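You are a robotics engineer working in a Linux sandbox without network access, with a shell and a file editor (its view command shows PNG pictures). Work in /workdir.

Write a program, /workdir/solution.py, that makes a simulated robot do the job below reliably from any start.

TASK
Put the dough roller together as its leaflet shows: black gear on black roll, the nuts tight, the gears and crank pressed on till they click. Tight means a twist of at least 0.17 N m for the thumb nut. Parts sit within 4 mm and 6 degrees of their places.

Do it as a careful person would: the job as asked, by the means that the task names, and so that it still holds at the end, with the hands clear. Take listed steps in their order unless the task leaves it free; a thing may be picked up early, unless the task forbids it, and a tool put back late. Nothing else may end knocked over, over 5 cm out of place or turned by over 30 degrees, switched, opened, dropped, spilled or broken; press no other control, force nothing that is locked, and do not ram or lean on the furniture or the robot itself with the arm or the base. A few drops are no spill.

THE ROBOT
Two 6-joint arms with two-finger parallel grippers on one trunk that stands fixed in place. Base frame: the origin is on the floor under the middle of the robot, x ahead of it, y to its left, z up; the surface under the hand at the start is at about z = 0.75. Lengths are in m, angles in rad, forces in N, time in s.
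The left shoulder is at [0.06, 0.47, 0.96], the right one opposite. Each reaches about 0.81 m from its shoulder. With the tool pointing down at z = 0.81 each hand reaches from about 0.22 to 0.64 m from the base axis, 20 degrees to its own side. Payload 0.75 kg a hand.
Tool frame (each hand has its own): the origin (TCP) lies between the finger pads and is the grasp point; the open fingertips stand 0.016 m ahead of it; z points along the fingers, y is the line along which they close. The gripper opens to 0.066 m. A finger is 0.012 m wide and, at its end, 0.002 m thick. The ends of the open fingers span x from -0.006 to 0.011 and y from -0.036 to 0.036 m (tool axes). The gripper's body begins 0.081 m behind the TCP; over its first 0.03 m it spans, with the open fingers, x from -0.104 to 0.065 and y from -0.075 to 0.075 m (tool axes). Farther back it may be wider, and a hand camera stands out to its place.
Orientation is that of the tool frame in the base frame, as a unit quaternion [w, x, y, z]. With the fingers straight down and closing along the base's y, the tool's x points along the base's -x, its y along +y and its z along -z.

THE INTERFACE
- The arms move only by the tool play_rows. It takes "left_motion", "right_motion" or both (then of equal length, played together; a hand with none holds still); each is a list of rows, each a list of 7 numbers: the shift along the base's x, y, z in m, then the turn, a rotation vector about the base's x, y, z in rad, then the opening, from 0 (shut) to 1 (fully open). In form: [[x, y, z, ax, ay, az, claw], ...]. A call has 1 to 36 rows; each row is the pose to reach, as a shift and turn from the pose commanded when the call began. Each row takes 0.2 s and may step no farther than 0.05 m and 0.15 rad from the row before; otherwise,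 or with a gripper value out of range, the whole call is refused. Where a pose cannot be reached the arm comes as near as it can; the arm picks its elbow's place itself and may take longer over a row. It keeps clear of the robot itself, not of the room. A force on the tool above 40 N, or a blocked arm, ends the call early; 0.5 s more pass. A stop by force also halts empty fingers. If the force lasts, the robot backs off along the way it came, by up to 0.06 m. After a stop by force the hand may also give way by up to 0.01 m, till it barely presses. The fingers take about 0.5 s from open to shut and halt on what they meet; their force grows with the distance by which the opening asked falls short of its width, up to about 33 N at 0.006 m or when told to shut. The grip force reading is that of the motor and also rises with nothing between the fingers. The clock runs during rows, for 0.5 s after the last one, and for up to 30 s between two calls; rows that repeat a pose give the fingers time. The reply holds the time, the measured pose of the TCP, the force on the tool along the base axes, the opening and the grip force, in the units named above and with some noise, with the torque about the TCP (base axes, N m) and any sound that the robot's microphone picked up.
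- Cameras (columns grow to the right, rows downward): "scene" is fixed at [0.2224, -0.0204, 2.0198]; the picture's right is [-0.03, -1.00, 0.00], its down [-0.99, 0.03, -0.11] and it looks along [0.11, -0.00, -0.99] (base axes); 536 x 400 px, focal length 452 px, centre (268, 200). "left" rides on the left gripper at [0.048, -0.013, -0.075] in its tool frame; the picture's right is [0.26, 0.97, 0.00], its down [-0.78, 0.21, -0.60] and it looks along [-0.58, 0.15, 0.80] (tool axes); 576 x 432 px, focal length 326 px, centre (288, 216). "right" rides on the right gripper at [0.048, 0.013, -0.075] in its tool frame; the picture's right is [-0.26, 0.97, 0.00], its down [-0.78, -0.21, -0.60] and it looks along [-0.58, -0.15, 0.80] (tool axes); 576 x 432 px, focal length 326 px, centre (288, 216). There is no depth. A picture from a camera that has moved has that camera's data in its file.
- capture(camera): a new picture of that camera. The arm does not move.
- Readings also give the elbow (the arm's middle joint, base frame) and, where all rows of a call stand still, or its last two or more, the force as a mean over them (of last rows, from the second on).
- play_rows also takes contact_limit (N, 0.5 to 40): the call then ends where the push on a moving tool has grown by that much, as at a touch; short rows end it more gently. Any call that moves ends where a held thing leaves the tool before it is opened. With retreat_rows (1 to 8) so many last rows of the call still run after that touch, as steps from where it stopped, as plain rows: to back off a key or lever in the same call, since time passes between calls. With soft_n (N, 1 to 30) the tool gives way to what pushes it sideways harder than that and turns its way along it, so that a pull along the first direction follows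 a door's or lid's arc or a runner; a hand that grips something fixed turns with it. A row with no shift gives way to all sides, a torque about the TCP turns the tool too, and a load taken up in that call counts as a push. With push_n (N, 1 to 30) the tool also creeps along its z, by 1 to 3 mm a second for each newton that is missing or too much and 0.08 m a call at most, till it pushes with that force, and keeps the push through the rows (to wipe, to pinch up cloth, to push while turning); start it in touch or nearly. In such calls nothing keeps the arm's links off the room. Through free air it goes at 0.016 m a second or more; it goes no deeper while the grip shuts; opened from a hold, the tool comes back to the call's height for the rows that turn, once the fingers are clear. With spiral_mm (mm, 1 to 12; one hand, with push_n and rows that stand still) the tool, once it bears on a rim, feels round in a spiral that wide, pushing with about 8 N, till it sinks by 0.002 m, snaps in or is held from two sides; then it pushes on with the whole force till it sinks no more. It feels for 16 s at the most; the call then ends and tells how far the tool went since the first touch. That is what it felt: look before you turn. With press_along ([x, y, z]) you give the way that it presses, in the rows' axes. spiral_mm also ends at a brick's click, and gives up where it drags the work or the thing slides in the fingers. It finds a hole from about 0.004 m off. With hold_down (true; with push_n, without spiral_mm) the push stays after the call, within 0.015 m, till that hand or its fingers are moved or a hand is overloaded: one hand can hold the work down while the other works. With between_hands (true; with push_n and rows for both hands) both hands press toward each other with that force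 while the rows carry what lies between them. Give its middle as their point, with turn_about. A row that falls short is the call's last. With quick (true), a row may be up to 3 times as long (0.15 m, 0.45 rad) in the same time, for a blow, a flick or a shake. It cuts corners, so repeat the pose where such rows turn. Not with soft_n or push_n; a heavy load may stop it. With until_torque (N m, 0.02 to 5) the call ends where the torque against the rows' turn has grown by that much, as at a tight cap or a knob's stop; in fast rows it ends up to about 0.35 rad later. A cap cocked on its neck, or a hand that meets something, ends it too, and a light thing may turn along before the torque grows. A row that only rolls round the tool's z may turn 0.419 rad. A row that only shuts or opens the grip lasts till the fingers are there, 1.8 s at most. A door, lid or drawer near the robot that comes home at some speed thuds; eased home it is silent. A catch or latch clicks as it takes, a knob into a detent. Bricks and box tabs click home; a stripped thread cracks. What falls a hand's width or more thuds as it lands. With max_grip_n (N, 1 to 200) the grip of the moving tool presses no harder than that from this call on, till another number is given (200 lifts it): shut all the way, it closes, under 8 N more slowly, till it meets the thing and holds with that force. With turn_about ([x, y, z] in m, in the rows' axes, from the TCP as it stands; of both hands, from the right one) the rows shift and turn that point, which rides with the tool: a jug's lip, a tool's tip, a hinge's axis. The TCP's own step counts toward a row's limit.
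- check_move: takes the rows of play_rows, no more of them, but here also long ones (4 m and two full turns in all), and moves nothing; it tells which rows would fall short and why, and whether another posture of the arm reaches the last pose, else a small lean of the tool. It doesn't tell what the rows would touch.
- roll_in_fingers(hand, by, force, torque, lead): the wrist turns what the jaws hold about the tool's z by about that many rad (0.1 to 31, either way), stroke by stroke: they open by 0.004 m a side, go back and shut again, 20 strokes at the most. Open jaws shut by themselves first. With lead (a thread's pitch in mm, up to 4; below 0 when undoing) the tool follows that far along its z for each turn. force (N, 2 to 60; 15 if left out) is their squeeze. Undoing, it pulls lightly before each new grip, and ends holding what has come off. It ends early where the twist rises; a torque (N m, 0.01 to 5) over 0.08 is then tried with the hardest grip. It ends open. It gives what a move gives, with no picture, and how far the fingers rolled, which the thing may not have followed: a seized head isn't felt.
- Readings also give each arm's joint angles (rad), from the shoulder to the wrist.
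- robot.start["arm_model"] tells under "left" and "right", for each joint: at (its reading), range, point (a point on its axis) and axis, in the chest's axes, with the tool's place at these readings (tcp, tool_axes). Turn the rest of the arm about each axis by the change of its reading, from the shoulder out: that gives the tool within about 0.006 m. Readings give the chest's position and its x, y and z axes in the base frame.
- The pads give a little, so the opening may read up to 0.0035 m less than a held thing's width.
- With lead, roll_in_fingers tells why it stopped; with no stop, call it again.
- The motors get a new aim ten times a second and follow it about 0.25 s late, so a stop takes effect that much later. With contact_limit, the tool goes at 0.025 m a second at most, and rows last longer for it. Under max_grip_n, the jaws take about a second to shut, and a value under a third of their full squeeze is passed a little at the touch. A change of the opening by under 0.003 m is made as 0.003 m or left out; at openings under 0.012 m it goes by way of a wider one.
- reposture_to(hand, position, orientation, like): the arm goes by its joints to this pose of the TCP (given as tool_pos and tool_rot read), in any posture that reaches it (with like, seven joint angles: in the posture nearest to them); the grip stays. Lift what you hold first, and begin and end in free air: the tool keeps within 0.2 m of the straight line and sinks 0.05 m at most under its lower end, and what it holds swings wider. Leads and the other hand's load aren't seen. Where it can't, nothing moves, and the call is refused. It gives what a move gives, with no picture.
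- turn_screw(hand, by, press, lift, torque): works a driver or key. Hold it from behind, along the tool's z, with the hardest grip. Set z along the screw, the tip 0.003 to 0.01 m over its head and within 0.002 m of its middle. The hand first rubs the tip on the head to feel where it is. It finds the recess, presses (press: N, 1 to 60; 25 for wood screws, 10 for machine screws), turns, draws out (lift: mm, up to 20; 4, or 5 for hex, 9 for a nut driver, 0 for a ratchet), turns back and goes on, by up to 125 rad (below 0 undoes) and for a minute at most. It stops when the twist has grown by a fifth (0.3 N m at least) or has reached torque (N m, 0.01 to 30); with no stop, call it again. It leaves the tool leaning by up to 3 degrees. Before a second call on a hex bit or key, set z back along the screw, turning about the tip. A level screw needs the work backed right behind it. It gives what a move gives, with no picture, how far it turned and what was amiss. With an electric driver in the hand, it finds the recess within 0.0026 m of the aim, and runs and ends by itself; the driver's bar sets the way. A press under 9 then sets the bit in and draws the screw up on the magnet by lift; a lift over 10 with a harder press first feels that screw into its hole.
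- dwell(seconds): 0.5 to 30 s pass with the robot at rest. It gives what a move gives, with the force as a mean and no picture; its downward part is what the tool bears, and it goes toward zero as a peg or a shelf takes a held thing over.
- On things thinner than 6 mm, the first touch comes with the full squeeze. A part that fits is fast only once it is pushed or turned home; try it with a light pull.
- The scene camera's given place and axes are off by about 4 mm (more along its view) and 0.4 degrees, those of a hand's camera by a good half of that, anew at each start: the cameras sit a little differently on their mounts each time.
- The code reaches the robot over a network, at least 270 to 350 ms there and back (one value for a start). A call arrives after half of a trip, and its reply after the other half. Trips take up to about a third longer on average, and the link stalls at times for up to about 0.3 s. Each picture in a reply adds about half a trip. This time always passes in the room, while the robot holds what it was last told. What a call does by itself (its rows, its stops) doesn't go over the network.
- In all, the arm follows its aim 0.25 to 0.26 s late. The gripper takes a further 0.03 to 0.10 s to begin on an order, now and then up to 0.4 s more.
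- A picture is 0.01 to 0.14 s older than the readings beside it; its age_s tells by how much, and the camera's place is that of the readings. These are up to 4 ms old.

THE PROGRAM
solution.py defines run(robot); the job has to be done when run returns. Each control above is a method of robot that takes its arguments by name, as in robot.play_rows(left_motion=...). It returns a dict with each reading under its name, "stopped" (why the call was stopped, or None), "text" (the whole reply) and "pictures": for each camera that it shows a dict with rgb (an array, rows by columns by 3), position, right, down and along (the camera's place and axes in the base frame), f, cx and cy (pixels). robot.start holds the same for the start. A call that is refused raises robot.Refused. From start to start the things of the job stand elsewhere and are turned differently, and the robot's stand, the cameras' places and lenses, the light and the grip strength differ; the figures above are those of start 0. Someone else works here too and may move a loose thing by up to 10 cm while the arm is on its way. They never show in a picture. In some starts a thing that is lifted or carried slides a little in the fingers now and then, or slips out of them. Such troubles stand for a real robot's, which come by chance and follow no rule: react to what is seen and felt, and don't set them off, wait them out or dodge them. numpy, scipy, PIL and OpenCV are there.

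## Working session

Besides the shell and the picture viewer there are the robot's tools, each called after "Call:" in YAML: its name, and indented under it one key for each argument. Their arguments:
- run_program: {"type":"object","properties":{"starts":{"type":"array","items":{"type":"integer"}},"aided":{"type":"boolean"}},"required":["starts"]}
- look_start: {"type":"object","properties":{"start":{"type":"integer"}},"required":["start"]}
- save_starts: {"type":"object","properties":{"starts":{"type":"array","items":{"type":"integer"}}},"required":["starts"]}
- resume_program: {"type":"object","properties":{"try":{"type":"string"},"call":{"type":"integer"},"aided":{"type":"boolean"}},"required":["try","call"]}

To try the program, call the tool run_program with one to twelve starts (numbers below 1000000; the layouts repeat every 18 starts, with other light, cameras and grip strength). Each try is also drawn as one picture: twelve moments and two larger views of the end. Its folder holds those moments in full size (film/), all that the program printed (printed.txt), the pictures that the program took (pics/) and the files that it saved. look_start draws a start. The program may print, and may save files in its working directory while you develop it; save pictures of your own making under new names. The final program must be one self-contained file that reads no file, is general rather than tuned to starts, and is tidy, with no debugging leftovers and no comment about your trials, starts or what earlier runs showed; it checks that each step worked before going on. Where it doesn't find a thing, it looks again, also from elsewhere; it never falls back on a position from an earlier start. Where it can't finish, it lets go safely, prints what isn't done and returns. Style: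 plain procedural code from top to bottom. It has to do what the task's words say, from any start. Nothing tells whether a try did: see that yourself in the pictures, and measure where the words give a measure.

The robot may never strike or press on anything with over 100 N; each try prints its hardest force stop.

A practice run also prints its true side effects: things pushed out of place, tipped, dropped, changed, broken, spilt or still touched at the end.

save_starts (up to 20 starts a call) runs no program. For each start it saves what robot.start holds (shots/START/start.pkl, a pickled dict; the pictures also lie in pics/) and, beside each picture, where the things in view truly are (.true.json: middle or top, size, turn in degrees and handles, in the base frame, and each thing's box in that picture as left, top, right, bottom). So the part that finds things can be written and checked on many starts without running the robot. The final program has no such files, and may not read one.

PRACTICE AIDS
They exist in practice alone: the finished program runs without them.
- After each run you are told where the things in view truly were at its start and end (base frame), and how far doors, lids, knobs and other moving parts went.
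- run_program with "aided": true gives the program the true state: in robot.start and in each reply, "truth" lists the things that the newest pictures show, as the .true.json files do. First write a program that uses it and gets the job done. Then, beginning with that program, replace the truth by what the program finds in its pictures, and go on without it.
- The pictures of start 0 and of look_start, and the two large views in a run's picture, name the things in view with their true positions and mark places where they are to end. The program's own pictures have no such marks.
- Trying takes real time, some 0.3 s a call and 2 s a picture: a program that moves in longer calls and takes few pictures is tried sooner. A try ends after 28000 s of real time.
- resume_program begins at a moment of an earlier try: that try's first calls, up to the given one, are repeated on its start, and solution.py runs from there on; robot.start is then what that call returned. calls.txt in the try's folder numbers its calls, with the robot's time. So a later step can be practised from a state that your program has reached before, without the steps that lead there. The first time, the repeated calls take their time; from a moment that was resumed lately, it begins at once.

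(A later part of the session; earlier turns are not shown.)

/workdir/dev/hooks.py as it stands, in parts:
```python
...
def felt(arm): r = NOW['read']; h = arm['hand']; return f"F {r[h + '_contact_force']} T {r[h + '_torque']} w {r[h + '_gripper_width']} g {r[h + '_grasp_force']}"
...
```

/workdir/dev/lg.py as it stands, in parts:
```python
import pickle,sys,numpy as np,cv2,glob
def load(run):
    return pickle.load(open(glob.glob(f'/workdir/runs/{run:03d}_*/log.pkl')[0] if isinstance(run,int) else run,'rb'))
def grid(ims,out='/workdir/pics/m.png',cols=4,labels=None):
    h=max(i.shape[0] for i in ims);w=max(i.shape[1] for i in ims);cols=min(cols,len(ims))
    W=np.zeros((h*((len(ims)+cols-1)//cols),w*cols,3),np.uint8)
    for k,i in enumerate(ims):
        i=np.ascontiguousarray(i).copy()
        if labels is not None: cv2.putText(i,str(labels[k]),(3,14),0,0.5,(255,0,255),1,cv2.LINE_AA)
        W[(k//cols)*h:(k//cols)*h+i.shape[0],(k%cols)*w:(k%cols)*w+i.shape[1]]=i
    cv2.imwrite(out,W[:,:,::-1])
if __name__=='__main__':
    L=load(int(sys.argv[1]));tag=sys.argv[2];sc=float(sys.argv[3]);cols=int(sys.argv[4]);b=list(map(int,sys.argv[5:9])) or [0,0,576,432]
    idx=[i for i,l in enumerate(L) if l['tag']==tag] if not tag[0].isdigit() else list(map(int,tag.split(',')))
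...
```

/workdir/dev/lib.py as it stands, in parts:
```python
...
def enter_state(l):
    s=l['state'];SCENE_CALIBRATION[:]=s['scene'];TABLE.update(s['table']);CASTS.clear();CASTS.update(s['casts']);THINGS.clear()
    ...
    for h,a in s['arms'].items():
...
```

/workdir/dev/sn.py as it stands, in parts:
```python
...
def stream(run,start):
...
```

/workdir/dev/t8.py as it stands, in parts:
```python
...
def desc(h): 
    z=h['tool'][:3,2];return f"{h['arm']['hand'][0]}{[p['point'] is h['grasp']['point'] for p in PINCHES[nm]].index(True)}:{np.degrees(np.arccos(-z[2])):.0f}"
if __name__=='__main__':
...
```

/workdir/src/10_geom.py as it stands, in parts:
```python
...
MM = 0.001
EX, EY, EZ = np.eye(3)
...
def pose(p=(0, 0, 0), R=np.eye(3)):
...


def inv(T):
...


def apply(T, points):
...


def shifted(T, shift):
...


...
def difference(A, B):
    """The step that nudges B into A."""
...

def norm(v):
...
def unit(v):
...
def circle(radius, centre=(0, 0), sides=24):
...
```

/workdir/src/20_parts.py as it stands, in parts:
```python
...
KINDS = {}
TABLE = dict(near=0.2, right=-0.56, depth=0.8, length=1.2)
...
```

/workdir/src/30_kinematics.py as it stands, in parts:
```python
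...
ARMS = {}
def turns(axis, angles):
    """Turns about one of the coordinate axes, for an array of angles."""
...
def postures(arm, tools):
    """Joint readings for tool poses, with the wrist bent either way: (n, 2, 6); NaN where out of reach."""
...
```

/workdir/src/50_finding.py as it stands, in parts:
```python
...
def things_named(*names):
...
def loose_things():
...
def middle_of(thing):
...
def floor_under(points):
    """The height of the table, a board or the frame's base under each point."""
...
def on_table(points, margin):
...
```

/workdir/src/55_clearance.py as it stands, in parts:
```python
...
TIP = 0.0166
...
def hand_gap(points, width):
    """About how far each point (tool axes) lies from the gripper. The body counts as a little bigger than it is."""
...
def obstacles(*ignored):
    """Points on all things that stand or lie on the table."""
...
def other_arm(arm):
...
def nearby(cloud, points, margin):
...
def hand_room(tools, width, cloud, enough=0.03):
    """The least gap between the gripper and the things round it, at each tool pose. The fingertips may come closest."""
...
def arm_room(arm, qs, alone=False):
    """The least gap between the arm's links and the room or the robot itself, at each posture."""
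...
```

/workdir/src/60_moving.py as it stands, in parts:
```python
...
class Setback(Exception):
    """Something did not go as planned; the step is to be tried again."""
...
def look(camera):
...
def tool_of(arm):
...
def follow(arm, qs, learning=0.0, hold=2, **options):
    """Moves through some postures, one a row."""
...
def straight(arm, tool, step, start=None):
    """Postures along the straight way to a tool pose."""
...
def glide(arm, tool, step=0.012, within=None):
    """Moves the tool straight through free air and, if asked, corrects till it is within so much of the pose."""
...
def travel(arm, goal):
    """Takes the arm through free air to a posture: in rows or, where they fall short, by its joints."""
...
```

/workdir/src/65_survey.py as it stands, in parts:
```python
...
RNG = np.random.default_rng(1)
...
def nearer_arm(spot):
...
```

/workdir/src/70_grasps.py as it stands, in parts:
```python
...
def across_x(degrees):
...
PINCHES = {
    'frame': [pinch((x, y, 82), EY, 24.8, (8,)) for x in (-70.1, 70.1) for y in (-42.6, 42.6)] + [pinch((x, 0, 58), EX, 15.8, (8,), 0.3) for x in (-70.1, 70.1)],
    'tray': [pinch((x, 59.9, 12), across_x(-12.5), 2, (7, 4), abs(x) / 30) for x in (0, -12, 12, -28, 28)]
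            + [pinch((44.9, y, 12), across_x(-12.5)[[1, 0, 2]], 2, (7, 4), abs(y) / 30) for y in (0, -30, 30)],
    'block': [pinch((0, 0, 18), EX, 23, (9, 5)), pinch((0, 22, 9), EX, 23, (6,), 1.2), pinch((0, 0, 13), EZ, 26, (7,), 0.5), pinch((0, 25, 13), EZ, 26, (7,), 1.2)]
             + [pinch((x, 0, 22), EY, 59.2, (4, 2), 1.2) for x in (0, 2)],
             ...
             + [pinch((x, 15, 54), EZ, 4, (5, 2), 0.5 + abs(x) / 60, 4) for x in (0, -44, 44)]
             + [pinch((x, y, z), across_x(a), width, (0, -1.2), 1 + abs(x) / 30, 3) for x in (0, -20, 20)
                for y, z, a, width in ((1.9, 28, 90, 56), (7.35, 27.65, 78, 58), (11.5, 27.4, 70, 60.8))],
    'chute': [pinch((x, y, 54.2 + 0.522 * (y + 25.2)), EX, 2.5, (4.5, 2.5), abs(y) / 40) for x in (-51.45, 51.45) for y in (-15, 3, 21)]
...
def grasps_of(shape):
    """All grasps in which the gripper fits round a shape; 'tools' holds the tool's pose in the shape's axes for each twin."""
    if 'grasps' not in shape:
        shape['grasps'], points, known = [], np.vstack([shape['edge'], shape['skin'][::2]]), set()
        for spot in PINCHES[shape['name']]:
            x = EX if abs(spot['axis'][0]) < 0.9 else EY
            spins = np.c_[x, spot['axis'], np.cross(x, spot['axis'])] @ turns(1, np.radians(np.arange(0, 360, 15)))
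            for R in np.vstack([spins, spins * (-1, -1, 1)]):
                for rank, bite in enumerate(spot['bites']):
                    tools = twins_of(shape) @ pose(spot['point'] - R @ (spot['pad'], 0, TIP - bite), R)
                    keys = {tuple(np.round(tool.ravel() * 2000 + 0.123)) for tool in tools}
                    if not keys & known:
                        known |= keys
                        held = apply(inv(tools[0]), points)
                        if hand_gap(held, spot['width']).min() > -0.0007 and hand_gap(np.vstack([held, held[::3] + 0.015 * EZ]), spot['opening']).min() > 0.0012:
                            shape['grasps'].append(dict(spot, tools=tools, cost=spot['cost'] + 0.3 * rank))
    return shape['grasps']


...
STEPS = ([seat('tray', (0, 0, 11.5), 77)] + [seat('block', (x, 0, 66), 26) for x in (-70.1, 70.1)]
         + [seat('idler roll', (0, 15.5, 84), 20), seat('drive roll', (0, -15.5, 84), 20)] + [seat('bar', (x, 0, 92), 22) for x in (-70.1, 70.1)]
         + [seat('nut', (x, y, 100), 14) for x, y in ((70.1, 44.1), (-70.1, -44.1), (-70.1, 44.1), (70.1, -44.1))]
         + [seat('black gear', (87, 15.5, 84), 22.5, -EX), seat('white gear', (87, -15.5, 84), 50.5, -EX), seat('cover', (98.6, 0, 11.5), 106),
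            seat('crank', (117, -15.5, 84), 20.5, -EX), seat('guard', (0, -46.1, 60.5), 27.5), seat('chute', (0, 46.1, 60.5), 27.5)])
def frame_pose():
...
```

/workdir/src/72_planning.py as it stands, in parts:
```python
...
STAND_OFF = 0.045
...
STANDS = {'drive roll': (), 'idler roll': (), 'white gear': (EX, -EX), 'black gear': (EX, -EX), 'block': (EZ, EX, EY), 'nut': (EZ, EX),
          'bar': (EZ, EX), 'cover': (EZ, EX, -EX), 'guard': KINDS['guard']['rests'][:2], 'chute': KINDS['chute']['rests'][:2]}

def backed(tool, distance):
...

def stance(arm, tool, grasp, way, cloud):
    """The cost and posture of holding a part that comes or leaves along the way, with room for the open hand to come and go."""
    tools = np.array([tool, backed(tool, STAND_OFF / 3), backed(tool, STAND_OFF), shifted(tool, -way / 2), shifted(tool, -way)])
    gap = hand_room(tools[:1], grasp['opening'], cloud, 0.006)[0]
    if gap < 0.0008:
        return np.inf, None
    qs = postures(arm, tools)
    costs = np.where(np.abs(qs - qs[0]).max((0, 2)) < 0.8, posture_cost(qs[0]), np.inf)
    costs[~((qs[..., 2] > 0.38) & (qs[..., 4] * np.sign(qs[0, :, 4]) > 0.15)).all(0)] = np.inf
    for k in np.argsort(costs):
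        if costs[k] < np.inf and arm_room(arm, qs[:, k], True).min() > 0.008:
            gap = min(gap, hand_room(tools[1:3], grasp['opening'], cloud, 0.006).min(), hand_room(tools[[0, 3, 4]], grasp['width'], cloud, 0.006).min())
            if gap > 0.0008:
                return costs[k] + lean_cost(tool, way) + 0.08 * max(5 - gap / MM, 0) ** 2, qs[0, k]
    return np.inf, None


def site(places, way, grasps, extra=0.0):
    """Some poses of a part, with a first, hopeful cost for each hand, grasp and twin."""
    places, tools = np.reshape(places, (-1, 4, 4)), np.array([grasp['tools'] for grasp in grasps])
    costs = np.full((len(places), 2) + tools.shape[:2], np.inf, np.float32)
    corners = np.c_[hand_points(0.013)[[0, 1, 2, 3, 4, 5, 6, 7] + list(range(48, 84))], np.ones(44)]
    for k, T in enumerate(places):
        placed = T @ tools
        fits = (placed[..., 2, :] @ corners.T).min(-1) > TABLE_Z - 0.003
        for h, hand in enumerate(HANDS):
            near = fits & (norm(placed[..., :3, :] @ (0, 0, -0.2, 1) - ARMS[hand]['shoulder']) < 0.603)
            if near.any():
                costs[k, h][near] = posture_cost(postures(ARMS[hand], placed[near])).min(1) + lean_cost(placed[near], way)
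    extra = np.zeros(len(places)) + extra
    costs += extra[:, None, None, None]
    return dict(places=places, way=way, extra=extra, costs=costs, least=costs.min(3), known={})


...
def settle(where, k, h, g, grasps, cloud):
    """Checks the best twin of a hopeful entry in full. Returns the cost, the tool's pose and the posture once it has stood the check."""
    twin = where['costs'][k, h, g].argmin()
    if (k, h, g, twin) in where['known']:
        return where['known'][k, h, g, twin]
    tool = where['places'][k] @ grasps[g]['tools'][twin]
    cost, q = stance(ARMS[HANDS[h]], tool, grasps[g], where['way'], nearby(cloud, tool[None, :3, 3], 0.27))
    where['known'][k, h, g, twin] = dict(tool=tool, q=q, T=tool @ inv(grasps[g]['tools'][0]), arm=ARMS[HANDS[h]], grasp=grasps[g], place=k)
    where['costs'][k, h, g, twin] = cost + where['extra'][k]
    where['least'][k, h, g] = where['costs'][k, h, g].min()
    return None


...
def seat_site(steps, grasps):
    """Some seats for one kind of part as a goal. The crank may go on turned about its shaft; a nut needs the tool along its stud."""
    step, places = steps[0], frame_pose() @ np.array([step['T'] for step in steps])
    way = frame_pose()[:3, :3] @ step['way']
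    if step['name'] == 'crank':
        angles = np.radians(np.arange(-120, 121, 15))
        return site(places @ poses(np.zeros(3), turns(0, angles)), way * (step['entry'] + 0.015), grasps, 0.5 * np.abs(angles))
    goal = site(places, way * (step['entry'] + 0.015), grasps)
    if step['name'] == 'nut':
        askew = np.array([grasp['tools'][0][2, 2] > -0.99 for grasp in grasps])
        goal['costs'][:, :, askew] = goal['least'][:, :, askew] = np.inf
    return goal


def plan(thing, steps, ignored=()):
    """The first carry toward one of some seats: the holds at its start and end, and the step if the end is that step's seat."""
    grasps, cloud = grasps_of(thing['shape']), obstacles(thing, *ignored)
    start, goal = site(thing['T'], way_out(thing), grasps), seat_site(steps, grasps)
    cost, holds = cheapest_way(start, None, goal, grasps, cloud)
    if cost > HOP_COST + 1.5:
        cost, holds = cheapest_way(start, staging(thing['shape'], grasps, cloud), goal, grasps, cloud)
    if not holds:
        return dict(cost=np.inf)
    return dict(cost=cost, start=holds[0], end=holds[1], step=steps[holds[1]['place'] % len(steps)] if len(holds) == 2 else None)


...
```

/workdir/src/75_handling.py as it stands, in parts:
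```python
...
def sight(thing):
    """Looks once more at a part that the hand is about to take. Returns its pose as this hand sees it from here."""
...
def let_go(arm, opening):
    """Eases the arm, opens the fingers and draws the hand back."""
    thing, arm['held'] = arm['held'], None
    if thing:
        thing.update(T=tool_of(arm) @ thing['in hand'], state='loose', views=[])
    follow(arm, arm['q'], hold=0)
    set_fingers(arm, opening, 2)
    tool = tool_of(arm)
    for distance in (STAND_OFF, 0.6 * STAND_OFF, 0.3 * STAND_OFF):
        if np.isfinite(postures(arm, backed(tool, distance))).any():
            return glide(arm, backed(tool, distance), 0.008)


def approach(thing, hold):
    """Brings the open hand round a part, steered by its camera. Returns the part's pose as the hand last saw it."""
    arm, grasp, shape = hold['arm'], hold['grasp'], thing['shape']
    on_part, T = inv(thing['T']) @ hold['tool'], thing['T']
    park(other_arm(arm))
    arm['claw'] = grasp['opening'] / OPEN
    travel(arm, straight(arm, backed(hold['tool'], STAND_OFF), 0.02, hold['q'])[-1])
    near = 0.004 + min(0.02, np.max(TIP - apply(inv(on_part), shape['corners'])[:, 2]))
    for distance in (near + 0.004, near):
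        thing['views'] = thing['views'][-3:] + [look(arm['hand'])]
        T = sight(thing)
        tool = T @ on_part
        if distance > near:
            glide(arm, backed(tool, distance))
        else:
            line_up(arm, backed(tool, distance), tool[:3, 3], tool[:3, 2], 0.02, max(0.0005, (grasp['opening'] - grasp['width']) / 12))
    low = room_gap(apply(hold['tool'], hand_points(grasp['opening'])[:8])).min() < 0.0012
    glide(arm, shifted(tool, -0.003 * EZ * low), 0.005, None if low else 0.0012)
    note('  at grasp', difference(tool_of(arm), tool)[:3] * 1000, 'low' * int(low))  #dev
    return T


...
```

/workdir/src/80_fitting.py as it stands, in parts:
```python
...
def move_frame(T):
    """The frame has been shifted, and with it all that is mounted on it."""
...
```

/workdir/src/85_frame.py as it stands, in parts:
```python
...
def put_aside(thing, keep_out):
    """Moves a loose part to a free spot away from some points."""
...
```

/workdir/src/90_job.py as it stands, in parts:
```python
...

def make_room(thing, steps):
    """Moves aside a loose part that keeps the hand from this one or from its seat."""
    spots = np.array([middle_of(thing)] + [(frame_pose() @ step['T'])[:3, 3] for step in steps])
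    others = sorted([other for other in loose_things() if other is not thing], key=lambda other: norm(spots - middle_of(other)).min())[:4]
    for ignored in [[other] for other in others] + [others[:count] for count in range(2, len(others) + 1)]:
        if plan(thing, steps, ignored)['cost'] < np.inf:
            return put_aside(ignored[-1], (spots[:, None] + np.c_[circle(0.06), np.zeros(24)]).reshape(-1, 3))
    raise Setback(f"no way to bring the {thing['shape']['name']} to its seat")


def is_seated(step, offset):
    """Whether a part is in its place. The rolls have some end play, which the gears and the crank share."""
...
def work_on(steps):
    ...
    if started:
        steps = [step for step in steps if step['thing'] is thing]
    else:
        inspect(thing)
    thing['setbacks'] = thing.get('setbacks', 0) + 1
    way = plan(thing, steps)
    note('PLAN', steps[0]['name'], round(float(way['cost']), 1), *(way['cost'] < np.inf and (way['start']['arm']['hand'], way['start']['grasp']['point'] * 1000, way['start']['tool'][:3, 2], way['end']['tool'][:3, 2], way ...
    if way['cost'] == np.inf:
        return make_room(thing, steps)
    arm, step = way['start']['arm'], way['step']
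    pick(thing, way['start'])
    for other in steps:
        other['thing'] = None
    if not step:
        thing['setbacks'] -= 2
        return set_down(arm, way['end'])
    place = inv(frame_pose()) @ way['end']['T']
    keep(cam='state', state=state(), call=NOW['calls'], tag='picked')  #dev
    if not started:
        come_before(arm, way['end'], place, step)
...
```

```bash
cd /workdir && (for n in 0 2; do python3 dev/t9.py $n 15,16; done; for s in 13 14 15 16; do python3 dev/w1.py 18 9 $s 1198; done) 2>&1 | cut -c1-260
```

```text
15 guard at [628.46  28.68 752.61] d [0.72, 0.756] up [ 0.   -0.91  0.42] x [-0.83  0.56  0.  ] low 0.0
  start 2 lp16:2.4/30d lp15:2.6/32d {'hand': 27.0, 'best': 0.6}
  goal 44 lp0:0.0/15d lp1:0.0/15d lp2:0.0/15d rp0:0.0/0d rp1:0.0/14d rp2:0.0/0d {'hand': 560.0, 'best': 15.0, 'ik/way': 121.0}
16 chute at [589.05 241.45 778.36] d [0.576, 0.887] up [ 0.24 -0.91  0.34] x [-0.38  0.89  0.24] low 0.0
  start 65 lp3:0.0/16d lp4:0.0/16d lp2:0.1/27d lp0:0.2/41d lp5:0.4/16d lp9:0.4/57d lp1:0.5/27d {'hand': 42.0, 'best': 22.6, 'ik/way': 11.0}
  goal 147 lp1:0.0/14d lp2:0.0/14d rp4:0.0/14d rp5:0.0/14d lp4:0.2/45d rp1:0.2/45d lp5:0.3/45d rp2:0.4/45d lp0:0.6/45d rp0:0.6/45d rp3:0.7/29d lp3:0.8/29d {'hand': 123.0, 'best': 19.3, 'ik/way': 8.0}
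15 guard at [674.63 251.05 752.61] d [0.652, 0.947] up [ 0.   -0.91  0.42] x [-0.16 -0.99  0.  ] low 0.0
  start 32 lp8:0.7/24d lp11:0.7/24d lp14:0.7/24d lp12:1.6/19d lp9:2.0/19d {'hand': 36.0, 'best': 0.2}
  goal 45 lp0:0.0/15d lp1:0.0/15d lp2:0.0/15d rp0:0.0/0d rp1:0.0/14d rp2:0.0/0d {'hand': 559.0, 'best': 15.0, 'ik/way': 120.0}
16 chute at [470.37 428.18 812.65] d [0.412, 0.987] up [-0.    0.5   0.87] x [ 1.    0.05 -0.  ] low 22.7
  start 146 lp0:0.0/15d lp1:0.0/15d lp2:0.0/15d lp3:0.0/15d lp4:0.0/15d lp5:0.0/0d lp10:0.1/32d {'hand': 30.0, 'best': 30.0, 'ik/way': 6.0}
  goal 143 lp1:0.0/0d lp2:0.0/14d rp4:0.0/14d rp5:0.0/14d lp4:0.2/45d rp1:0.2/45d lp5:0.3/45d rp2:0.4/45d lp0:0.6/45d rp0:0.6/45d rp3:0.7/29d lp3:0.8/29d {'hand': 123.0, 'best': 19.3, 'ik/way': 10.0}
frame [ 0.4  -0.    0.75] [-0. -1.  0.] {'near': np.float64(0.2970000000000001), 'right': np.float64(-0.693), 'depth': 0.8, 'length': 1.2}
cover at [ 566.96 -527.62  814.57] d [1.119, 0.51] up [-0. -0.  1.] x [-0.96 -0.28 -0.  ] low 0.0
  start 67 rp0:0.0/15d rp1:0.0/0d rp6:0.0/0d rp7:0.0/0d rp8:0.4/60d rp9:0.4/60d {'hand': 22.0, 'best': 18.3, 'ik/way': 4.0}
  goal 36 rp0:0.0/15d rp1:0.0/0d lp0:0.2/45d {'hand': 98.0, 'best': 6.6, 'ik/way': 7.0}
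frame [ 0.4  -0.    0.75] [-0. -1.  0.] {'near': np.float64(0.2970000000000001), 'right': np.float64(-0.693), 'depth': 0.8, 'length': 1.2}
crank at [ 592.88 -391.99  770.9 ] d [1.013, 0.539] up [-0.17  0.98 -0.05] x [ 0.02 -0.98 -0.17] low 0.0
  start 17 rp16:0.0/10d rp17:0.0/5d rp20:0.0/10d rp9:1.4/46d {'hand': 29.0, 'best': 0.5}
  goal 2628 rp0:0.0/74d rp1:0.0/74d rp2:0.0/74d rp3:0.0/74d rp4:0.0/74d rp5:0.0/89d rp6:0.0/89d rp7:0.0/89d rp8:0.0/89d rp9:0.0/89d rp10:0.0/89d rp11:0.0/89d rp12:0.0/89d rp13:-0.0/89d {'ik/way': 539.0, 'best': 30.0, 'hand': 3235.0}
frame [ 0.4  -0.    0.75] [-0. -1.  0.] {'near': np.float64(0.2970000000000001), 'right': np.float64(-0.693), 'depth': 0.8, 'length': 1.2}
guard at [674.5   69.42 752.61] d [0.734, 0.818] up [ 0.   -0.91  0.42] x [0.8  0.59 0.  ] low 0.0
  start 0  {}
  goal 48 lp0:0.0/15d lp1:0.0/15d lp2:0.0/15d rp0:-0.0/0d rp1:0.0/14d rp2:-0.0/0d {'hand': 550.0, 'best': 15.3, 'ik/way': 121.0}
frame [ 0.4  -0.    0.75] [-0. -1.  0.] {'near': np.float64(0.2970000000000001), 'right': np.float64(-0.693), 'depth': 0.8, 'length': 1.2}
chute at [694.45 274.52 769.23] d [0.664, 0.978] up [ 0.   -0.96  0.27] x [-0.52 -0.85  0.  ] low 0.0
  start 14 lp3:0.1/30d lp4:0.1/30d lp0:0.2/30d lp9:0.2/45d {'hand': 2.0, 'best': -2.1}
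  goal 153 lp1:0.0/15d lp2:0.0/15d rp4:0.0/15d rp5:0.0/15d lp4:0.2/45d rp1:0.2/45d rp2:0.3/45d rp3:0.3/15d lp3:0.4/45d lp5:0.4/45d lp0:0.5/15d rp0:0.7/45d {'hand': 119.0, 'best': 19.9, 'ik/way': 3.0}
```

```bash
cd /workdir && python3 - <<'E'
import json,glob,numpy as np
S={'l':np.array([.06,.47]),'r':np.array([.06,-.47])}
for n in range(18):
    T={}
    for f in glob.glob(f'shots/{n}/pics/*.true.json'):
        d=json.load(open(f));d=d if isinstance(d,list) else d.get('things',d)
        for t in d: T[t['name']]=t
    o=f'{n:2d} '
    for k in ('roller frame','finger guard','feed chute','gear cover'):
        t=T.get(k)
        if t: c=np.array(t['centre']);o+=f"{k.split()[-1]} {c[0]*1000:.0f},{c[1]*1000:.0f},{c[2]*1000:.0f} d{min(np.linalg.norm(c[:2]-s) for s in S.values()):.2f} y{t.get('yaw'):.0f} t{t.get('tilt')} | "
        else: o+=k+' ? | '
    print(o)
E
```

```text
 0 frame 452,40,807 d0.58 y-89 t0 | guard 631,26,752 d0.72 y146 t64 | chute 594,238,778 d0.58 y112 t70 | cover 592,-579,766 d0.54 y-127 t90 | 
 1 frame 577,15,807 d0.69 y-84 t0 | guard 572,438,756 d0.51 y15 t73 | chute 663,420,785 d0.61 y119 t53 | cover 554,-582,806 d0.51 y93 t0 | 
 2 frame 462,50,807 d0.58 y-88 t0 | guard 671,253,752 d0.65 y-99 t64 | chute 563,331,803 d0.52 y-87 t1 | cover 293,-457,814 d0.23 y155 t0 | 
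 3 frame 525,40,807 d0.63 y-90 t0 | guard 526,197,762 d0.54 y-169 t60 | chute 386,169,781 d0.44 y-13 t43 | cover 589,-437,814 d0.53 y172 t0 | 
 4 frame 467,-6,807 d0.62 y-85 t0 | guard 310,-59,752 d0.48 y117 t64 | chute 607,282,774 d0.58 y127 t65 | cover 685,-594,806 d0.64 y-176 t0 | 
 5 frame 522,-29,807 d0.64 y-84 t0 | guard 602,377,756 d0.55 y-3 t73 | chute 670,274,769 d0.64 y-60 t74 | cover 491,-609,806 d0.45 y89 t0 | 
 6 frame 510,52,807 d0.61 y-89 t0 | guard 508,416,772 d0.45 y155 t40 | chute 724,278,765 d0.69 y-178 t68 | cover 569,-453,814 d0.51 y-5 t0 | 
 7 frame 464,44,807 d0.59 y-96 t0 | guard 705,325,752 d0.66 y-100 t64 | chute 633,162,765 d0.65 y124 t68 | cover 440,-181,814 d0.48 y-10 t0 | 
 8 frame 458,47,807 d0.58 y-90 t0 | guard 494,331,788 d0.46 y-86 t2 | chute 581,172,769 d0.60 y107 t74 | cover 717,-415,806 d0.66 y-101 t0 | 
 9 frame 504,-18,807 d0.63 y-95 t0 | guard 671,73,752 d0.73 y37 t64 | chute 691,279,769 d0.66 y-121 t74 | cover 571,-525,814 d0.51 y-163 t0 | 
10 frame 522,-27,807 d0.64 y-92 t0 | guard 517,392,756 d0.46 y30 t73 | chute 665,236,782 d0.65 y65 t48 | cover 509,-267,814 d0.49 y147 t0 | 
11 frame 447,42,807 d0.58 y-89 t0 | guard 651,74,752 d0.71 y-62 t64 | chute 612,388,775 d0.56 y-171 t69 | cover 738,-296,806 d0.70 y7 t0 | 
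12 frame 548,35,807 d0.65 y-85 t0 | guard 730,306,752 d0.69 y88 t64 | chute 706,173,769 d0.71 y60 t62 | cover 801,-405,806 d0.74 y131 t0 | 
13 frame 557,42,807 d0.66 y-86 t0 | guard 514,410,772 d0.46 y88 t41 | chute 747,424,769 d0.69 y-40 t74 | cover 689,-451,814 d0.63 y104 t0 | 
14 frame 455,-66,807 d0.57 y-95 t0 | guard 561,342,756 d0.52 y5 t73 | chute 649,297,775 d0.61 y-6 t60 | cover 398,-682,806 d0.40 y112 t0 | 
15 frame 460,-84,807 d0.56 y-89 t0 | guard 507,229,788 d0.51 y-88 t2 | chute 668,228,769 d0.65 y-6 t74 | cover 565,-674,806 d0.54 y49 t0 | 
16 frame 475,40,807 d0.60 y-90 t0 | guard 322,106,752 d0.45 y157 t64 | chute 584,409,776 d0.53 y65 t69 | cover 396,-556,806 d0.35 y125 t0 | 
17 frame 524,-55,807 d0.62 y-90 t0 | guard 356,-12,752 d0.55 y98 t64 | chute 618,-85,771 d0.68 y95 t60 | cover 732,-510,766 d0.67 y-78 t90 | 
```

```bash
cd /workdir && cat > dev/w9.py <<'E'
from lib import *
L=[l for l in stream(18,9) if 'state' in l and l.get('call',1e9)<=1198];enter_state(L[-1]);s=STEPS[15];nm='guard'
t=things_named(nm)[0];grasps=grasps_of(t['shape'])
for k in (12,13,14):
    o=things_named(STEPS[k]['name'])[0];o['T']=frame_pose()@STEPS[k]['T'];STEPS[k]['thing']=o
for dx in (0,0.03):
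  move_frame(shifted(frame_pose(),dx*EX));cloud=obstacles(t);print('frame',frame_pose()[:3,3])
  for g in grasps:
    p=[p['point'] is g['point'] for p in PINCHES[nm]].index(True);G=g['tools'][0]
    if p not in (8,10) or G[1,2]<0.4 or g['cost']>1.1 or G[0,2]<-0.01: continue
    tool=frame_pose()@s['T']@G;way=-EZ*(s['entry']+.015);arm=ARMS['left']
    tools=np.array([tool,backed(tool,.015),backed(tool,STAND_OFF),shifted(tool,-way/2),shifted(tool,-way)]);qs=postures(arm,tools)
    print(p,'z',G[:3,2],'x',G[:3,0],'hand',(hand_room(tools,g['opening'],cloud)*1000).round(),*[(qs[0,k],(arm_room(arm,qs[:,k],True)*1000).round()) for k in (0,1) if np.isfinite(qs[0,k,0])])
E
python3 dev/w9.py | sed 's/array//g; s/  */ /g' | cut -c1-250
```

```text
frame [ 0.4 -0. 0.75]
8 z [ 0.87 0.5 -0. ] x [-0.5 0.87 -0. ] hand [-12. -20. -35. -12. -3.] (([ 0.97, 0.8 , 2.05, -0.05, -1.26, -1.6 ]), ([ 6., -0., -8., 14., 14.]))
8 z [ 0.71 0.71 -0. ] x [-0.71 0.71 -0. ] hand [-31. -41. -46. -24. -3.] (([ 1.13, 0.81, 2.02, -2.75, 1.29, 1.41]), ([-31., -41., -51., -29., -8.])) (([ 1.13, 0.81, 2.02, 0.39, -1.26, -1.73]), ([-31., -41., -51., -29., -8.]))
8 z [ 0.5 0.87 -0. ] x [-0.87 0.5 -0. ] hand [-45. -46. -46. -24. -3.] (([ 1.26, 0.84, 1.9 , -2.34, 1.3 , 1.24]), ([-51., -51., -51., -29., -8.])) (([ 1.26, 0.84, 1.9 , 0.81, -1.26, -1.9 ]), ([-51., -51., -51., -29., -8.]))
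8 z [ 0.26 0.97 -0. ] x [-0.97 0.26 -0. ] hand [-45. -45. -46. -24. -3.] (([ 1.35, 0.91, 1.7 , -1.97, 1.35, 1.04]), ([-51., -51., -51., -29., -8.])) (([ 1.35, 0.91, 1.7 , 1.17, -1.31, -2.1 ]), ([-51., -51., -51., -29., -8.]))
8 z [ 0. 1. -0.] x [-1. 0. -0.] hand [-45. -45. -46. -23. -3.] (([ 1.39, 1.01, 1.43, -1.69, 1.47, 0.83]), ([-51., -51., -51., -29., -8.])) (([ 1.39, 1.01, 1.43, 1.45, -1.44, -2.31]), ([-51., -51., -51., -29., -8.]))
8 z [ 0.87 0.5 -0. ] x [ 0.5 -0.87 0. ] hand [-10. -2. -1. -10. -10.] (([ 0.96, 0.81, 2.05, -0.06, -1.27, 1.54]), ([ 9., 3., -5., 16., 17.]))
8 z [ 0.71 0.71 -0. ] x [ 0.71 -0.71 0. ] hand [-22. -32. -45. -22. -2.] (([ 1.12, 0.81, 2.02, -2.75, 1.3 , -1.73]), ([-28., -39., -53., -28., -10.])) (([ 1.12, 0.81, 2.02, 0.39, -1.27, 1.41]), ([-28., -39., -53., -28., -10.]))
8 z [ 0.5 0.87 -0. ] x [ 0.87 -0.5 0. ] hand [-45. -45. -45. -23. -2.] (([ 1.26, 0.85, 1.91, -2.34, 1.31, -1.89]), ([-53., -53., -53., -31., -10.])) (([ 1.26, 0.85, 1.91, 0.81, -1.27, 1.25]), ([-53., -53., -53., -31., -10.]))
8 z [ 0.26 0.97 -0. ] x [ 0.97 -0.26 0. ] hand [-45. -45. -46. -23. -3.] (([ 1.34, 0.91, 1.71, -1.97, 1.36, -2.09]), ([-53., -53., -53., -31., -10.])) (([ 1.34, 0.91, 1.71, 1.17, -1.32, 1.05]), ([-53., -53., -53., -31., -10.]))
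8 z [ 0. 1. -0.] x [ 1. -0. 0.] hand [-45. -45. -46. -23. -3.] (([ 1.38, 1.01, 1.44, -1.69, 1.48, -2.3 ]), ([-53., -53., -53., -31., -10.])) (([ 1.38, 1.01, 1.44, 1.46, -1.45, 0.84]), ([-53., -53., -53., -31., -10.]))
10 z [ 0.5 0.81 -0.3 ] x [-0.87 0.47 -0.17] hand [ 12. 12. -13. 8. 12.] (([ 1.21, 0.67, 1.93, -2.24, 0.89, 1.27]), ([13., 18., 26., 34., 56.])) (([ 1.21, 0.67, 1.93, 0.9 , -0.85, -1.87]), ([13., 18., 26., 34., 56.]))
10 z [ 0.26 0.91 -0.33] x [-0.97 0.24 -0.09] hand [ 15. 8. -19. 9. 14.] (([ 1.3 , 0.73, 1.74, -1.77, 0.99, 0.91]), ([20., 25., 35., 42., 63.])) (([ 1.3 , 0.73, 1.74, 1.37, -0.95, -2.23]), ([20., 25., 35., 42., 63.]))
10 z [ 0. 0.94 -0.34] x [-1. 0. -0.] hand [ 14. 14. -14. 12. 19.] (([ 1.34, 0.84, 1.47, -1.43, 1.19, 0.63]), ([23., 28., 38., 44., 65.])) (([ 1.34, 0.84, 1.47, 1.71, -1.15, -2.51]), ([23., 28., 38., 44., 65.]))
10 z [ 0.5 0.81 -0.3 ] x [ 0.87 -0.47 0.17] hand [12. 16. -2. 8. 12.] (([ 1.21, 0.67, 1.94, -2.25, 0.9 , -1.86]), ([11., 15., 24., 32., 53.])) (([ 1.21, 0.67, 1.94, 0.89, -0.86, 1.28]), ([11., 15., 24., 32., 53.]))
10 z [ 0.26 0.91 -0.33] x [ 0.97 -0.24 0.09] hand [ 15. 14. -14. 10. 14.] (([ 1.29, 0.73, 1.75, -1.77, 1. , -2.21]), ([18., 23., 33., 39., 61.])) (([ 1.29, 0.73, 1.75, 1.37, -0.96, 0.93]), ([18., 23., 33., 39., 61.]))
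10 z [ 0. 0.94 -0.34] x [ 1. -0. 0.] hand [ 14. 14. -14. 12. 19.] (([ 1.34, 0.84, 1.49, -1.43, 1.2 , -2.5 ]), ([21., 26., 36., 42., 63.])) (([ 1.34, 0.84, 1.49, 1.71, -1.16, 0.65]), ([21., 26., 36., 42., 63.]))
frame [ 0.43 -0. 0.75]
8 z [ 0.87 0.5 -0. ] x [-0.5 0.87 -0. ] hand [-2. 6. -5. -2. -2.] (([ 0.9 , 0.82, 1.99, -0.13, -1.21, -1.57]), ([34., 28., 15., 33., 38.]))
8 z [ 0.71 0.71 -0. ] x [-0.71 0.71 -0. ] hand [ -1. -11. -32. -1. -1.] (([ 1.06, 0.82, 1.97, -2.83, 1.25, 1.42]), ([ -4., -11., -32., -1., -1.])) (([ 1.06, 0.82, 1.97, 0.31, -1.21, -1.72]), ([ -4., -11., -32., -1., -1.]))
8 z [ 0.5 0.87 -0. ] x [-0.87 0.5 -0. ] hand [-25. -38. -45. -23. -3.] (([ 1.19, 0.86, 1.86, -2.4 , 1.25, 1.24]), ([-35., -48., -51., -29., -8.])) (([ 1.19, 0.86, 1.86, 0.74, -1.22, -1.9 ]), ([-35., -48., -51., -29., -8.]))
8 z [ 0.26 0.97 -0. ] x [-0.97 0.26 -0. ] hand [-39. -45. -45. -23. -2.] (([ 1.28, 0.92, 1.67, -2.03, 1.31, 1.03]), ([-51., -51., -51., -29., -8.])) (([ 1.28, 0.92, 1.67, 1.11, -1.27, -2.11]), ([-51., -51., -51., -29., -8.]))
8 z [ 0. 1. -0.] x [-1. 0. -0.] hand [-38. -45. -45. -23. -2.] (([ 1.32, 1.03, 1.39, -1.73, 1.43, 0.81]), ([-51., -51., -51., -29., -8.])) (([ 1.32, 1.03, 1.39, 1.41, -1.39, -2.33]), ([-51., -51., -51., -29., -8.]))
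8 z [ 0.87 0.5 -0. ] x [ 0.5 -0.87 0. ] hand [-10. -2. 9. -10. -10.] (([ 0.89, 0.82, 1.98, -0.13, -1.22, 1.57]), ([37., 30., 18., 35., 35.]))
8 z [ 0.71 0.71 -0. ] x [ 0.71 -0.71 0. ] hand [ 2. -2. -23. 7. 8.] (([ 1.05, 0.83, 1.97, -2.83, 1.26, -1.72]), ([ -6., -9., -30., 2., 2.])) (([ 1.05, 0.83, 1.97, 0.31, -1.22, 1.42]), ([ -6., -9., -30., 2., 2.]))
8 z [ 0.5 0.87 -0. ] x [ 0.87 -0.5 0. ] hand [-22. -35. -45. -22. -2.] (([ 1.18, 0.86, 1.86, -2.4 , 1.27, -1.89]), ([-33., -46., -53., -31., -10.])) (([ 1.18, 0.86, 1.86, 0.74, -1.23, 1.25]), ([-33., -46., -53., -31., -10.]))
8 z [ 0.26 0.97 -0. ] x [ 0.97 -0.26 0. ] hand [-38. -45. -45. -23. -2.] (([ 1.27, 0.92, 1.68, -2.03, 1.32, -2.1 ]), ([-53., -53., -53., -31., -10.])) (([ 1.27, 0.92, 1.68, 1.11, -1.28, 1.05]), ([-53., -53., -53., -31., -10.]))
8 z [ 0. 1. -0.] x [ 1. -0. 0.] hand [-38. -45. -45. -23. -2.] (([ 1.32, 1.03, 1.41, -1.73, 1.44, -2.31]), ([-53., -53., -53., -31., -10.])) (([ 1.32, 1.03, 1.41, 1.41, -1.4 , 0.83]), ([-53., -53., -53., -31., -10.]))
10 z [ 0.5 0.81 -0.3 ] x [-0.87 0.47 -0.17] hand [16. 17. 17. 8. 12.] (([ 1.14, 0.69, 1.88, -2.31, 0.84, 1.28]), ([13., 18., 26., 34., 56.])) (([ 1.14, 0.69, 1.88, 0.84, -0.81, -1.87]), ([13., 18., 26., 34., 56.]))
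10 z [ 0.26 0.91 -0.33] x [-0.97 0.24 -0.09] hand [16. 20. 11. 9. 14.] (([ 1.23, 0.75, 1.7 , -1.81, 0.94, 0.9 ]), ([20., 25., 35., 42., 63.])) (([ 1.23, 0.75, 1.7 , 1.33, -0.91, -2.24]), ([20., 25., 35., 42., 63.]))
10 z [ 0. 0.94 -0.34] x [-1. 0. -0.] hand [16. 19. 16. 12. 19.] (([ 1.28, 0.86, 1.43, -1.46, 1.15, 0.6 ]), ([23., 28., 38., 44., 65.])) (([ 1.28, 0.86, 1.43, 1.68, -1.11, -2.54]), ([23., 28., 38., 44., 65.]))
10 z [ 0.5 0.81 -0.3 ] x [ 0.87 -0.47 0.17] hand [15. 17. 22. 8. 12.] (([ 1.13, 0.69, 1.89, -2.31, 0.85, -1.86]), ([11., 15., 24., 32., 53.])) (([ 1.13, 0.69, 1.89, 0.83, -0.82, 1.28]), ([11., 15., 24., 32., 53.]))
10 z [ 0.26 0.91 -0.33] x [ 0.97 -0.24 0.09] hand [16. 20. 16. 10. 14.] (([ 1.23, 0.75, 1.71, -1.81, 0.95, -2.23]), ([18., 23., 33., 39., 61.])) (([ 1.23, 0.75, 1.71, 1.33, -0.92, 0.91]), ([18., 23., 33., 39., 61.]))
10 z [ 0. 0.94 -0.34] x [ 1. -0. 0.] hand [16. 19. 16. 12. 19.] (([ 1.28, 0.86, 1.45, -1.46, 1.16, -2.52]), ([21., 26., 36., 42., 63.])) (([ 1.28, 0.86, 1.45, 1.68, -1.12, 0.62]), ([21., 26., 36., 42., 63.]))
```

```bash
cd /workdir && python3 - <<'E'
import sys;sys.path.insert(0,'dev');from ed import *
fn('70','pinch','''
def pinch(point, axis, width, bites=(7,), cost=0.0, slack=6, pad=2.5, towards=None):
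    """Two facing spots on a part, in mm. bites: how far the fingertips may reach past them; slack: the room beside each open finger;
    towards: about where the fingers have to point, if that isn't free."""
    return dict(point=np.array(point) * MM, axis=unit(axis), width=width * MM, bites=np.array(bites) * MM, cost=cost,
                opening=np.clip(width + 2 * slack, 13, 66) * MM, pad=pad * MM, towards=towards)
''')
sub('70',"""             + [pinch((x, y, z), across_x(a), width, (0, -1.2), 1 + abs(x) / 30, 3) for x in (0, -20, 20)
                for y, z, a, width in ((1.9, 28, 90, 56), (7.35, 27.65, 78, 58), (11.5, 27.4, 70, 60.8))],""",
"""             + [pinch((x, y, z), across_x(a), width, (0, -1.2), cost + abs(x) / 30, 4, towards=across_x(a - 90)) for x in (0, -20, 20)
                for y, z, a, width, cost in ((1.9, 28, 90, 56, 2.5), (7.35, 27.65, 78, 58, 1.5), (11.5, 27.4, 70, 60.8, 1))],""")
sub('70',"""            for R in np.vstack([spins, spins * (-1, -1, 1)]):
""","""            spins = spins if spot['towards'] is None else spins[spins[:, :, 2] @ spot['towards'] > 0.95]
            for R in np.vstack([spins, spins * (-1, -1, 1)]):
""")
sub('72',"'guard': KINDS['guard']['rests'][:2]","'guard': KINDS['guard']['rests'][:1]")
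sub('72',"def stance(arm, tool, grasp, way, cloud):","def stance(arm, tool, grasp, way, cloud, stand_off=STAND_OFF):")
sub('72',"backed(tool, STAND_OFF / 3), backed(tool, STAND_OFF), shifted","backed(tool, stand_off / 3), backed(tool, stand_off), shifted")
sub('72',"least=costs.min(3), known={})","least=costs.min(3), known={}, stand_off=STAND_OFF)")
sub('72',"nearby(cloud, tool[None, :3, 3], 0.27))","nearby(cloud, tool[None, :3, 3], 0.27), where['stand_off'])")
sub('72',"""    if step['name'] == 'nut':
        askew""","""    if step['name'] == 'guard':
        goal['stand_off'] = 0.4 * STAND_OFF
    if step['name'] == 'nut':
        askew""")
sub('75',"""    tool = tool_of(arm)
    for distance in (STAND_OFF, 0.6 * STAND_OFF, 0.3 * STAND_OFF):
        if np.isfinite(postures(arm, backed(tool, distance))).any():
            return glide(arm, backed(tool, distance), 0.008)
""","""    tools = np.array([backed(tool_of(arm), share * STAND_OFF) for share in (1, 0.7, 0.4, 0.2)])
    rooms = np.where(np.isfinite(postures(arm, tools)).any((1, 2)), hand_room(tools, opening, obstacles()), -1)
    glide(arm, tools[np.minimum(rooms, 0.003).argmax()], 0.008)
""")
sub('75',"shifted(tool, -0.003 * EZ * low)","shifted(tool, -0.004 * EZ * low)")
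open('src/75_handling.py','a').write('''

def touch_height(tool, points):
    """How far the shut hand has to be raised from this pose so that it only just touches some points, and the point that it touches."""
    for height in np.arange(-0.004, 0.016, 0.0007):
        gaps = hand_gap(apply(inv(shifted(tool, height * EZ)), points), 0)
        if gaps.min() > 0.0005:
            return height, points[gaps.argmin()]
    return np.inf, points[0]


def drag_merit(points, way, cloud):
    """How much a part gains by sliding this way: it comes nearer to an arm, or into the open. Minus infinity if the way is blocked."""
    track = points + way * np.linspace(0, 1, 6)[:, None, None]
    gaps = np.minimum(cloud.query(track)[0], track[..., 1] - TABLE['right']).min(1)
    steps_up = floor_under(track + unit(way) * 0.004) > np.maximum(track[..., 2] - 0.001, floor_under(points) + 0.001)
    if gaps[1:].min() < min(gaps[0], 0.012) or steps_up.any() or not on_table(track[-1], 0.01).all():
        return -np.inf
    before, after = (max(min(norm((p.mean(0) - arm['shoulder'])[:2]) for arm in ARMS.values()), 0.52) for p in track[[0, -1]])
    return before - after + min(gaps[-1], 0.04) - min(gaps[0], 0.04)


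def draw_nearer(thing):
    """Slides a part that can't be gripped where it lies, with the shut fingers pressed on it where that won't tip it over."""
    arm, shape, cloud = nearer_arm(middle_of(thing)), thing['shape'], obstacles(thing)
    points, options = apply(thing['T'], np.vstack([shape['edge'], shape['skin']])), []
    heights, tree = points[:, 2] - floor_under(points), cKDTree(cloud)
    feet = cv2.convexHull((points[heights < heights.min() + 0.003, :2] / MM).astype(np.float32))
    ways = [np.r_[way, 0] for length in (0.04, 0.07, 0.1, 0.14) for way in circle(length)]
    merits = np.array([drag_merit(points[::4], way, tree) for way in ways])
    for k in RNG.choice(np.argsort(-merits)[:8], 600):
        tip, way = points[RNG.integers(len(points))], ways[k]
        out = tip - arm['shoulder']
        R = turns(2, np.arctan2(out[1], out[0]) + RNG.normal(0, 0.3)) @ turns(1, np.pi - RNG.uniform(0, 1)) @ turns(2, np.pi * RNG.integers(2))
        tool = pose(tip - R @ (0.003, 0, TIP), R)
        if merits[k] > -np.inf and np.isfinite(postures(arm, shifted(tool, 0.01 * unit(out)))).any():
            near = nearby(points, tip[None], 0.04)
            (height, touch), ahead = touch_height(tool, near), touch_height(shifted(tool, 0.004 * unit(way)), near)[0]
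            foot = touch + unit(way) * 0.6 * (touch[2] - floor_under(touch[None])[0])
            margin = cv2.pointPolygonTest(feet, tuple(foot[:2] / MM), True) * MM
            if max(height, ahead) < np.inf:
                lever_arm = abs(np.cross(unit(way), touch - points.mean(0))[2])
                options.append((0.3 * merits[k] + min(margin, 0.012) + 3 * min(ahead - height, 0.002) - 0.3 * lever_arm, shifted(tool, height * EZ), way))
    shut = dict(opening=0, width=0)
    for merit, tool, way in sorted(options, key=lambda option: -option[0])[:60]:
        q, end = (stance(arm, T, shut, -0.03 * EZ, cloud, 0.003)[1] for T in (tool, shifted(tool, way)))
        if q is not None and end is not None and np.abs(q - end).max() < 1.2:
            break
    else:
        raise Setback(f"no way to take hold of the {shape['name']}")
    note('DRAG', shape['name'], round(merit * 1000), way * 1000, tool[:3, 2], apply(inv(thing['T']), apply(tool, (0.003, 0, TIP))) * 1000)  #dev
    park(other_arm(arm))
    arm['claw'] = 0.0
    travel(arm, straight(arm, shifted(tool, 0.03 * EZ), 0.02, q)[-1])
    thing['views'] = thing['views'][-3:] + [look(arm['hand'])]
    tool = sight(thing) @ inv(thing['T']) @ tool
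    glide(arm, shifted(tool, 0.008 * EZ), 0.008, 0.002)
    for shift, step in ((-0.006 * EZ, 0.003), (way - 0.006 * EZ, 0.005), (way + 0.03 * EZ, 0.008)):
        follow(arm, straight(arm, shifted(tool, shift), step))
        note('  dragging', difference(tool_of(arm), shifted(tool, shift))[:3] * 1000, felt(arm))  #dev
    thing.update(T=shifted(thing['T'], way), views=[])
''')
fn('90','make_room','''
def make_room(thing, steps):
    """Moves aside a loose part that keeps the hand from this one or from its seat; failing that, slides this one to a better place."""
    spots = np.array([middle_of(thing)] + [(frame_pose() @ step['T'])[:3, 3] for step in steps])
    others = sorted([other for other in loose_things() if other is not thing], key=lambda other: norm(spots - middle_of(other)).min())[:4]
    if plan(thing, steps, others)['cost'] == np.inf:
        return draw_nearer(thing)
    for ignored in [[other] for other in others] + [others[:count] for count in range(2, len(others) + 1)]:
        if plan(thing, steps, ignored)['cost'] < np.inf:
            return put_aside(ignored[-1], (spots[:, None] + np.c_[circle(0.06), np.zeros(24)]).reshape(-1, 3))
''')
sub('90',"""        return make_room(thing, steps)
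""","""        return make_room(thing, steps)
    if thing['setbacks'] % 4 == 0 and not started and norm((middle_of(thing) - nearer_arm(middle_of(thing))['shoulder'])[:2]) > 0.57:
        return draw_nearer(thing)
""")
sub('85',"""    if not holds:
        raise Setback(f"no way to move the {thing['shape']['name']}")
""","""    if not holds:
        return draw_nearer(thing)
""")
E
cat > dev/w10.py <<'E'
from lib import *
L=[l for l in stream(18,9) if 'state' in l and l.get('call',1e9)<=1198];enter_state(L[-1]);s=STEPS[15];nm='guard'
t=things_named(nm)[0]
for k in (12,13,14):
    o=things_named(STEPS[k]['name'])[0];o['T']=frame_pose()@STEPS[k]['T'];STEPS[k]['thing']=o;o['state']='fixed'
NOW=dict(calls=0)
def park(a): raise StopIteration
def desc(h): 
    z=h['tool'][:3,2];return f"{h['arm']['hand'][0]}{[p['point'] is h['grasp']['point'] for p in PINCHES[nm]].index(True)}:{np.degrees(np.arccos(-z[2])):.0f}"
last=[]
def note(*a): print(*a);last[:]=a
for _ in range(5):
    t0=time.time();r=plan(t,[s]);print(middle_of(t),r['cost'],r['cost']<np.inf and (desc(r['start']),desc(r['end'])),round(time.time()-t0,1))
    if r['cost']==np.inf:
        t0=time.time()
        try: draw_nearer(t)
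        except StopIteration: t['T']=shifted(t['T'],last[3]/1000);print(time.time()-t0)
    elif r['step']: break
    else: t['T']=r['end']['T']
E
python3 dev/w10.py; python3 dev/t8.py 0 1 2 3 4 5 6 7 8 | grep -o "guard.*" 
```

```text
[0.67 0.07 0.75] inf False 0.7
DRAG guard 17 [-65.04  26.94   0.  ] [ 0.7  -0.25 -0.67] [14.96 -7.17 46.9 ]
guard NONE; chute l4:28>45;
guard l10:6>70; chute l1:22>30;
guard l9:20>20 l10:5>70; chute l1:30>0;
guard', 'block', 'nut', 'nut', 'chute'] 1.5
guard r10:5>70; chute r1:4>45;
guard'] 1.6
guard r10:5>70; chute l1:35>30;
guard l10:16>71; chute l0:1>7 l1:38>30;
guard l0:38>0; chute NONE;
guard l8:25>25 l10:16>71; chute l4:23>45;
guard l0:0>0; chute l4:30>45;Traceback (most recent call last):
  File "/workdir/dev/w10.py", line 16, in <module>
    try: draw_nearer(t)
         ~~~~~~~~~~~^^^
  File "/workdir/src/75_handling.py", line 209, in draw_nearer
    park(other_arm(arm))
    ~~~~^^^^^^^^^^^^^^^^
  File "/workdir/src/60_moving.py", line 212, in park
    travel(arm, parking_posture(arm))
    ~~~~~~^^^^^^^^^^^^^^^^^^^^^^^^^^^
  File "/workdir/src/60_moving.py", line 183, in travel
    if in_rows and run_along(arm, corners):
                   ~~~~~~~~~^^^^^^^^^^^^^^
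  File "/workdir/src/60_moving.py", line 170, in run_along
    follow(arm, np.vstack([qs[part[:-1]], last]), hold=1)
    ~~~~~~^^^^^^^^^^^^^^^^^^^^^^^^^^^^^^^^^^^^^^^^^^^^^^^
  File "/workdir/src/60_moving.py", line 97, in follow
    reply = play({arm['hand']: aims}, **options)
  File "/workdir/src/60_moving.py", line 76, in play
    reply = call('play_rows', **motions, **options)
  File "/workdir/src/60_moving.py", line 19, in call
    reply = getattr(LINK['robot'], control)(**arguments)
                    ~~~~^^^^^^^^^
KeyError: 'robot'
/workdir/dev/t8.py:12: RuntimeWarning: invalid value encountered in arccos
  z=h['tool'][:3,2];return f"{h['arm']['hand'][0]}{[p['point'] is h['grasp']['point'] for p in PINCHES[nm]].index(True)}:{np.degrees(np.arccos(-z[2])):.0f}"
```

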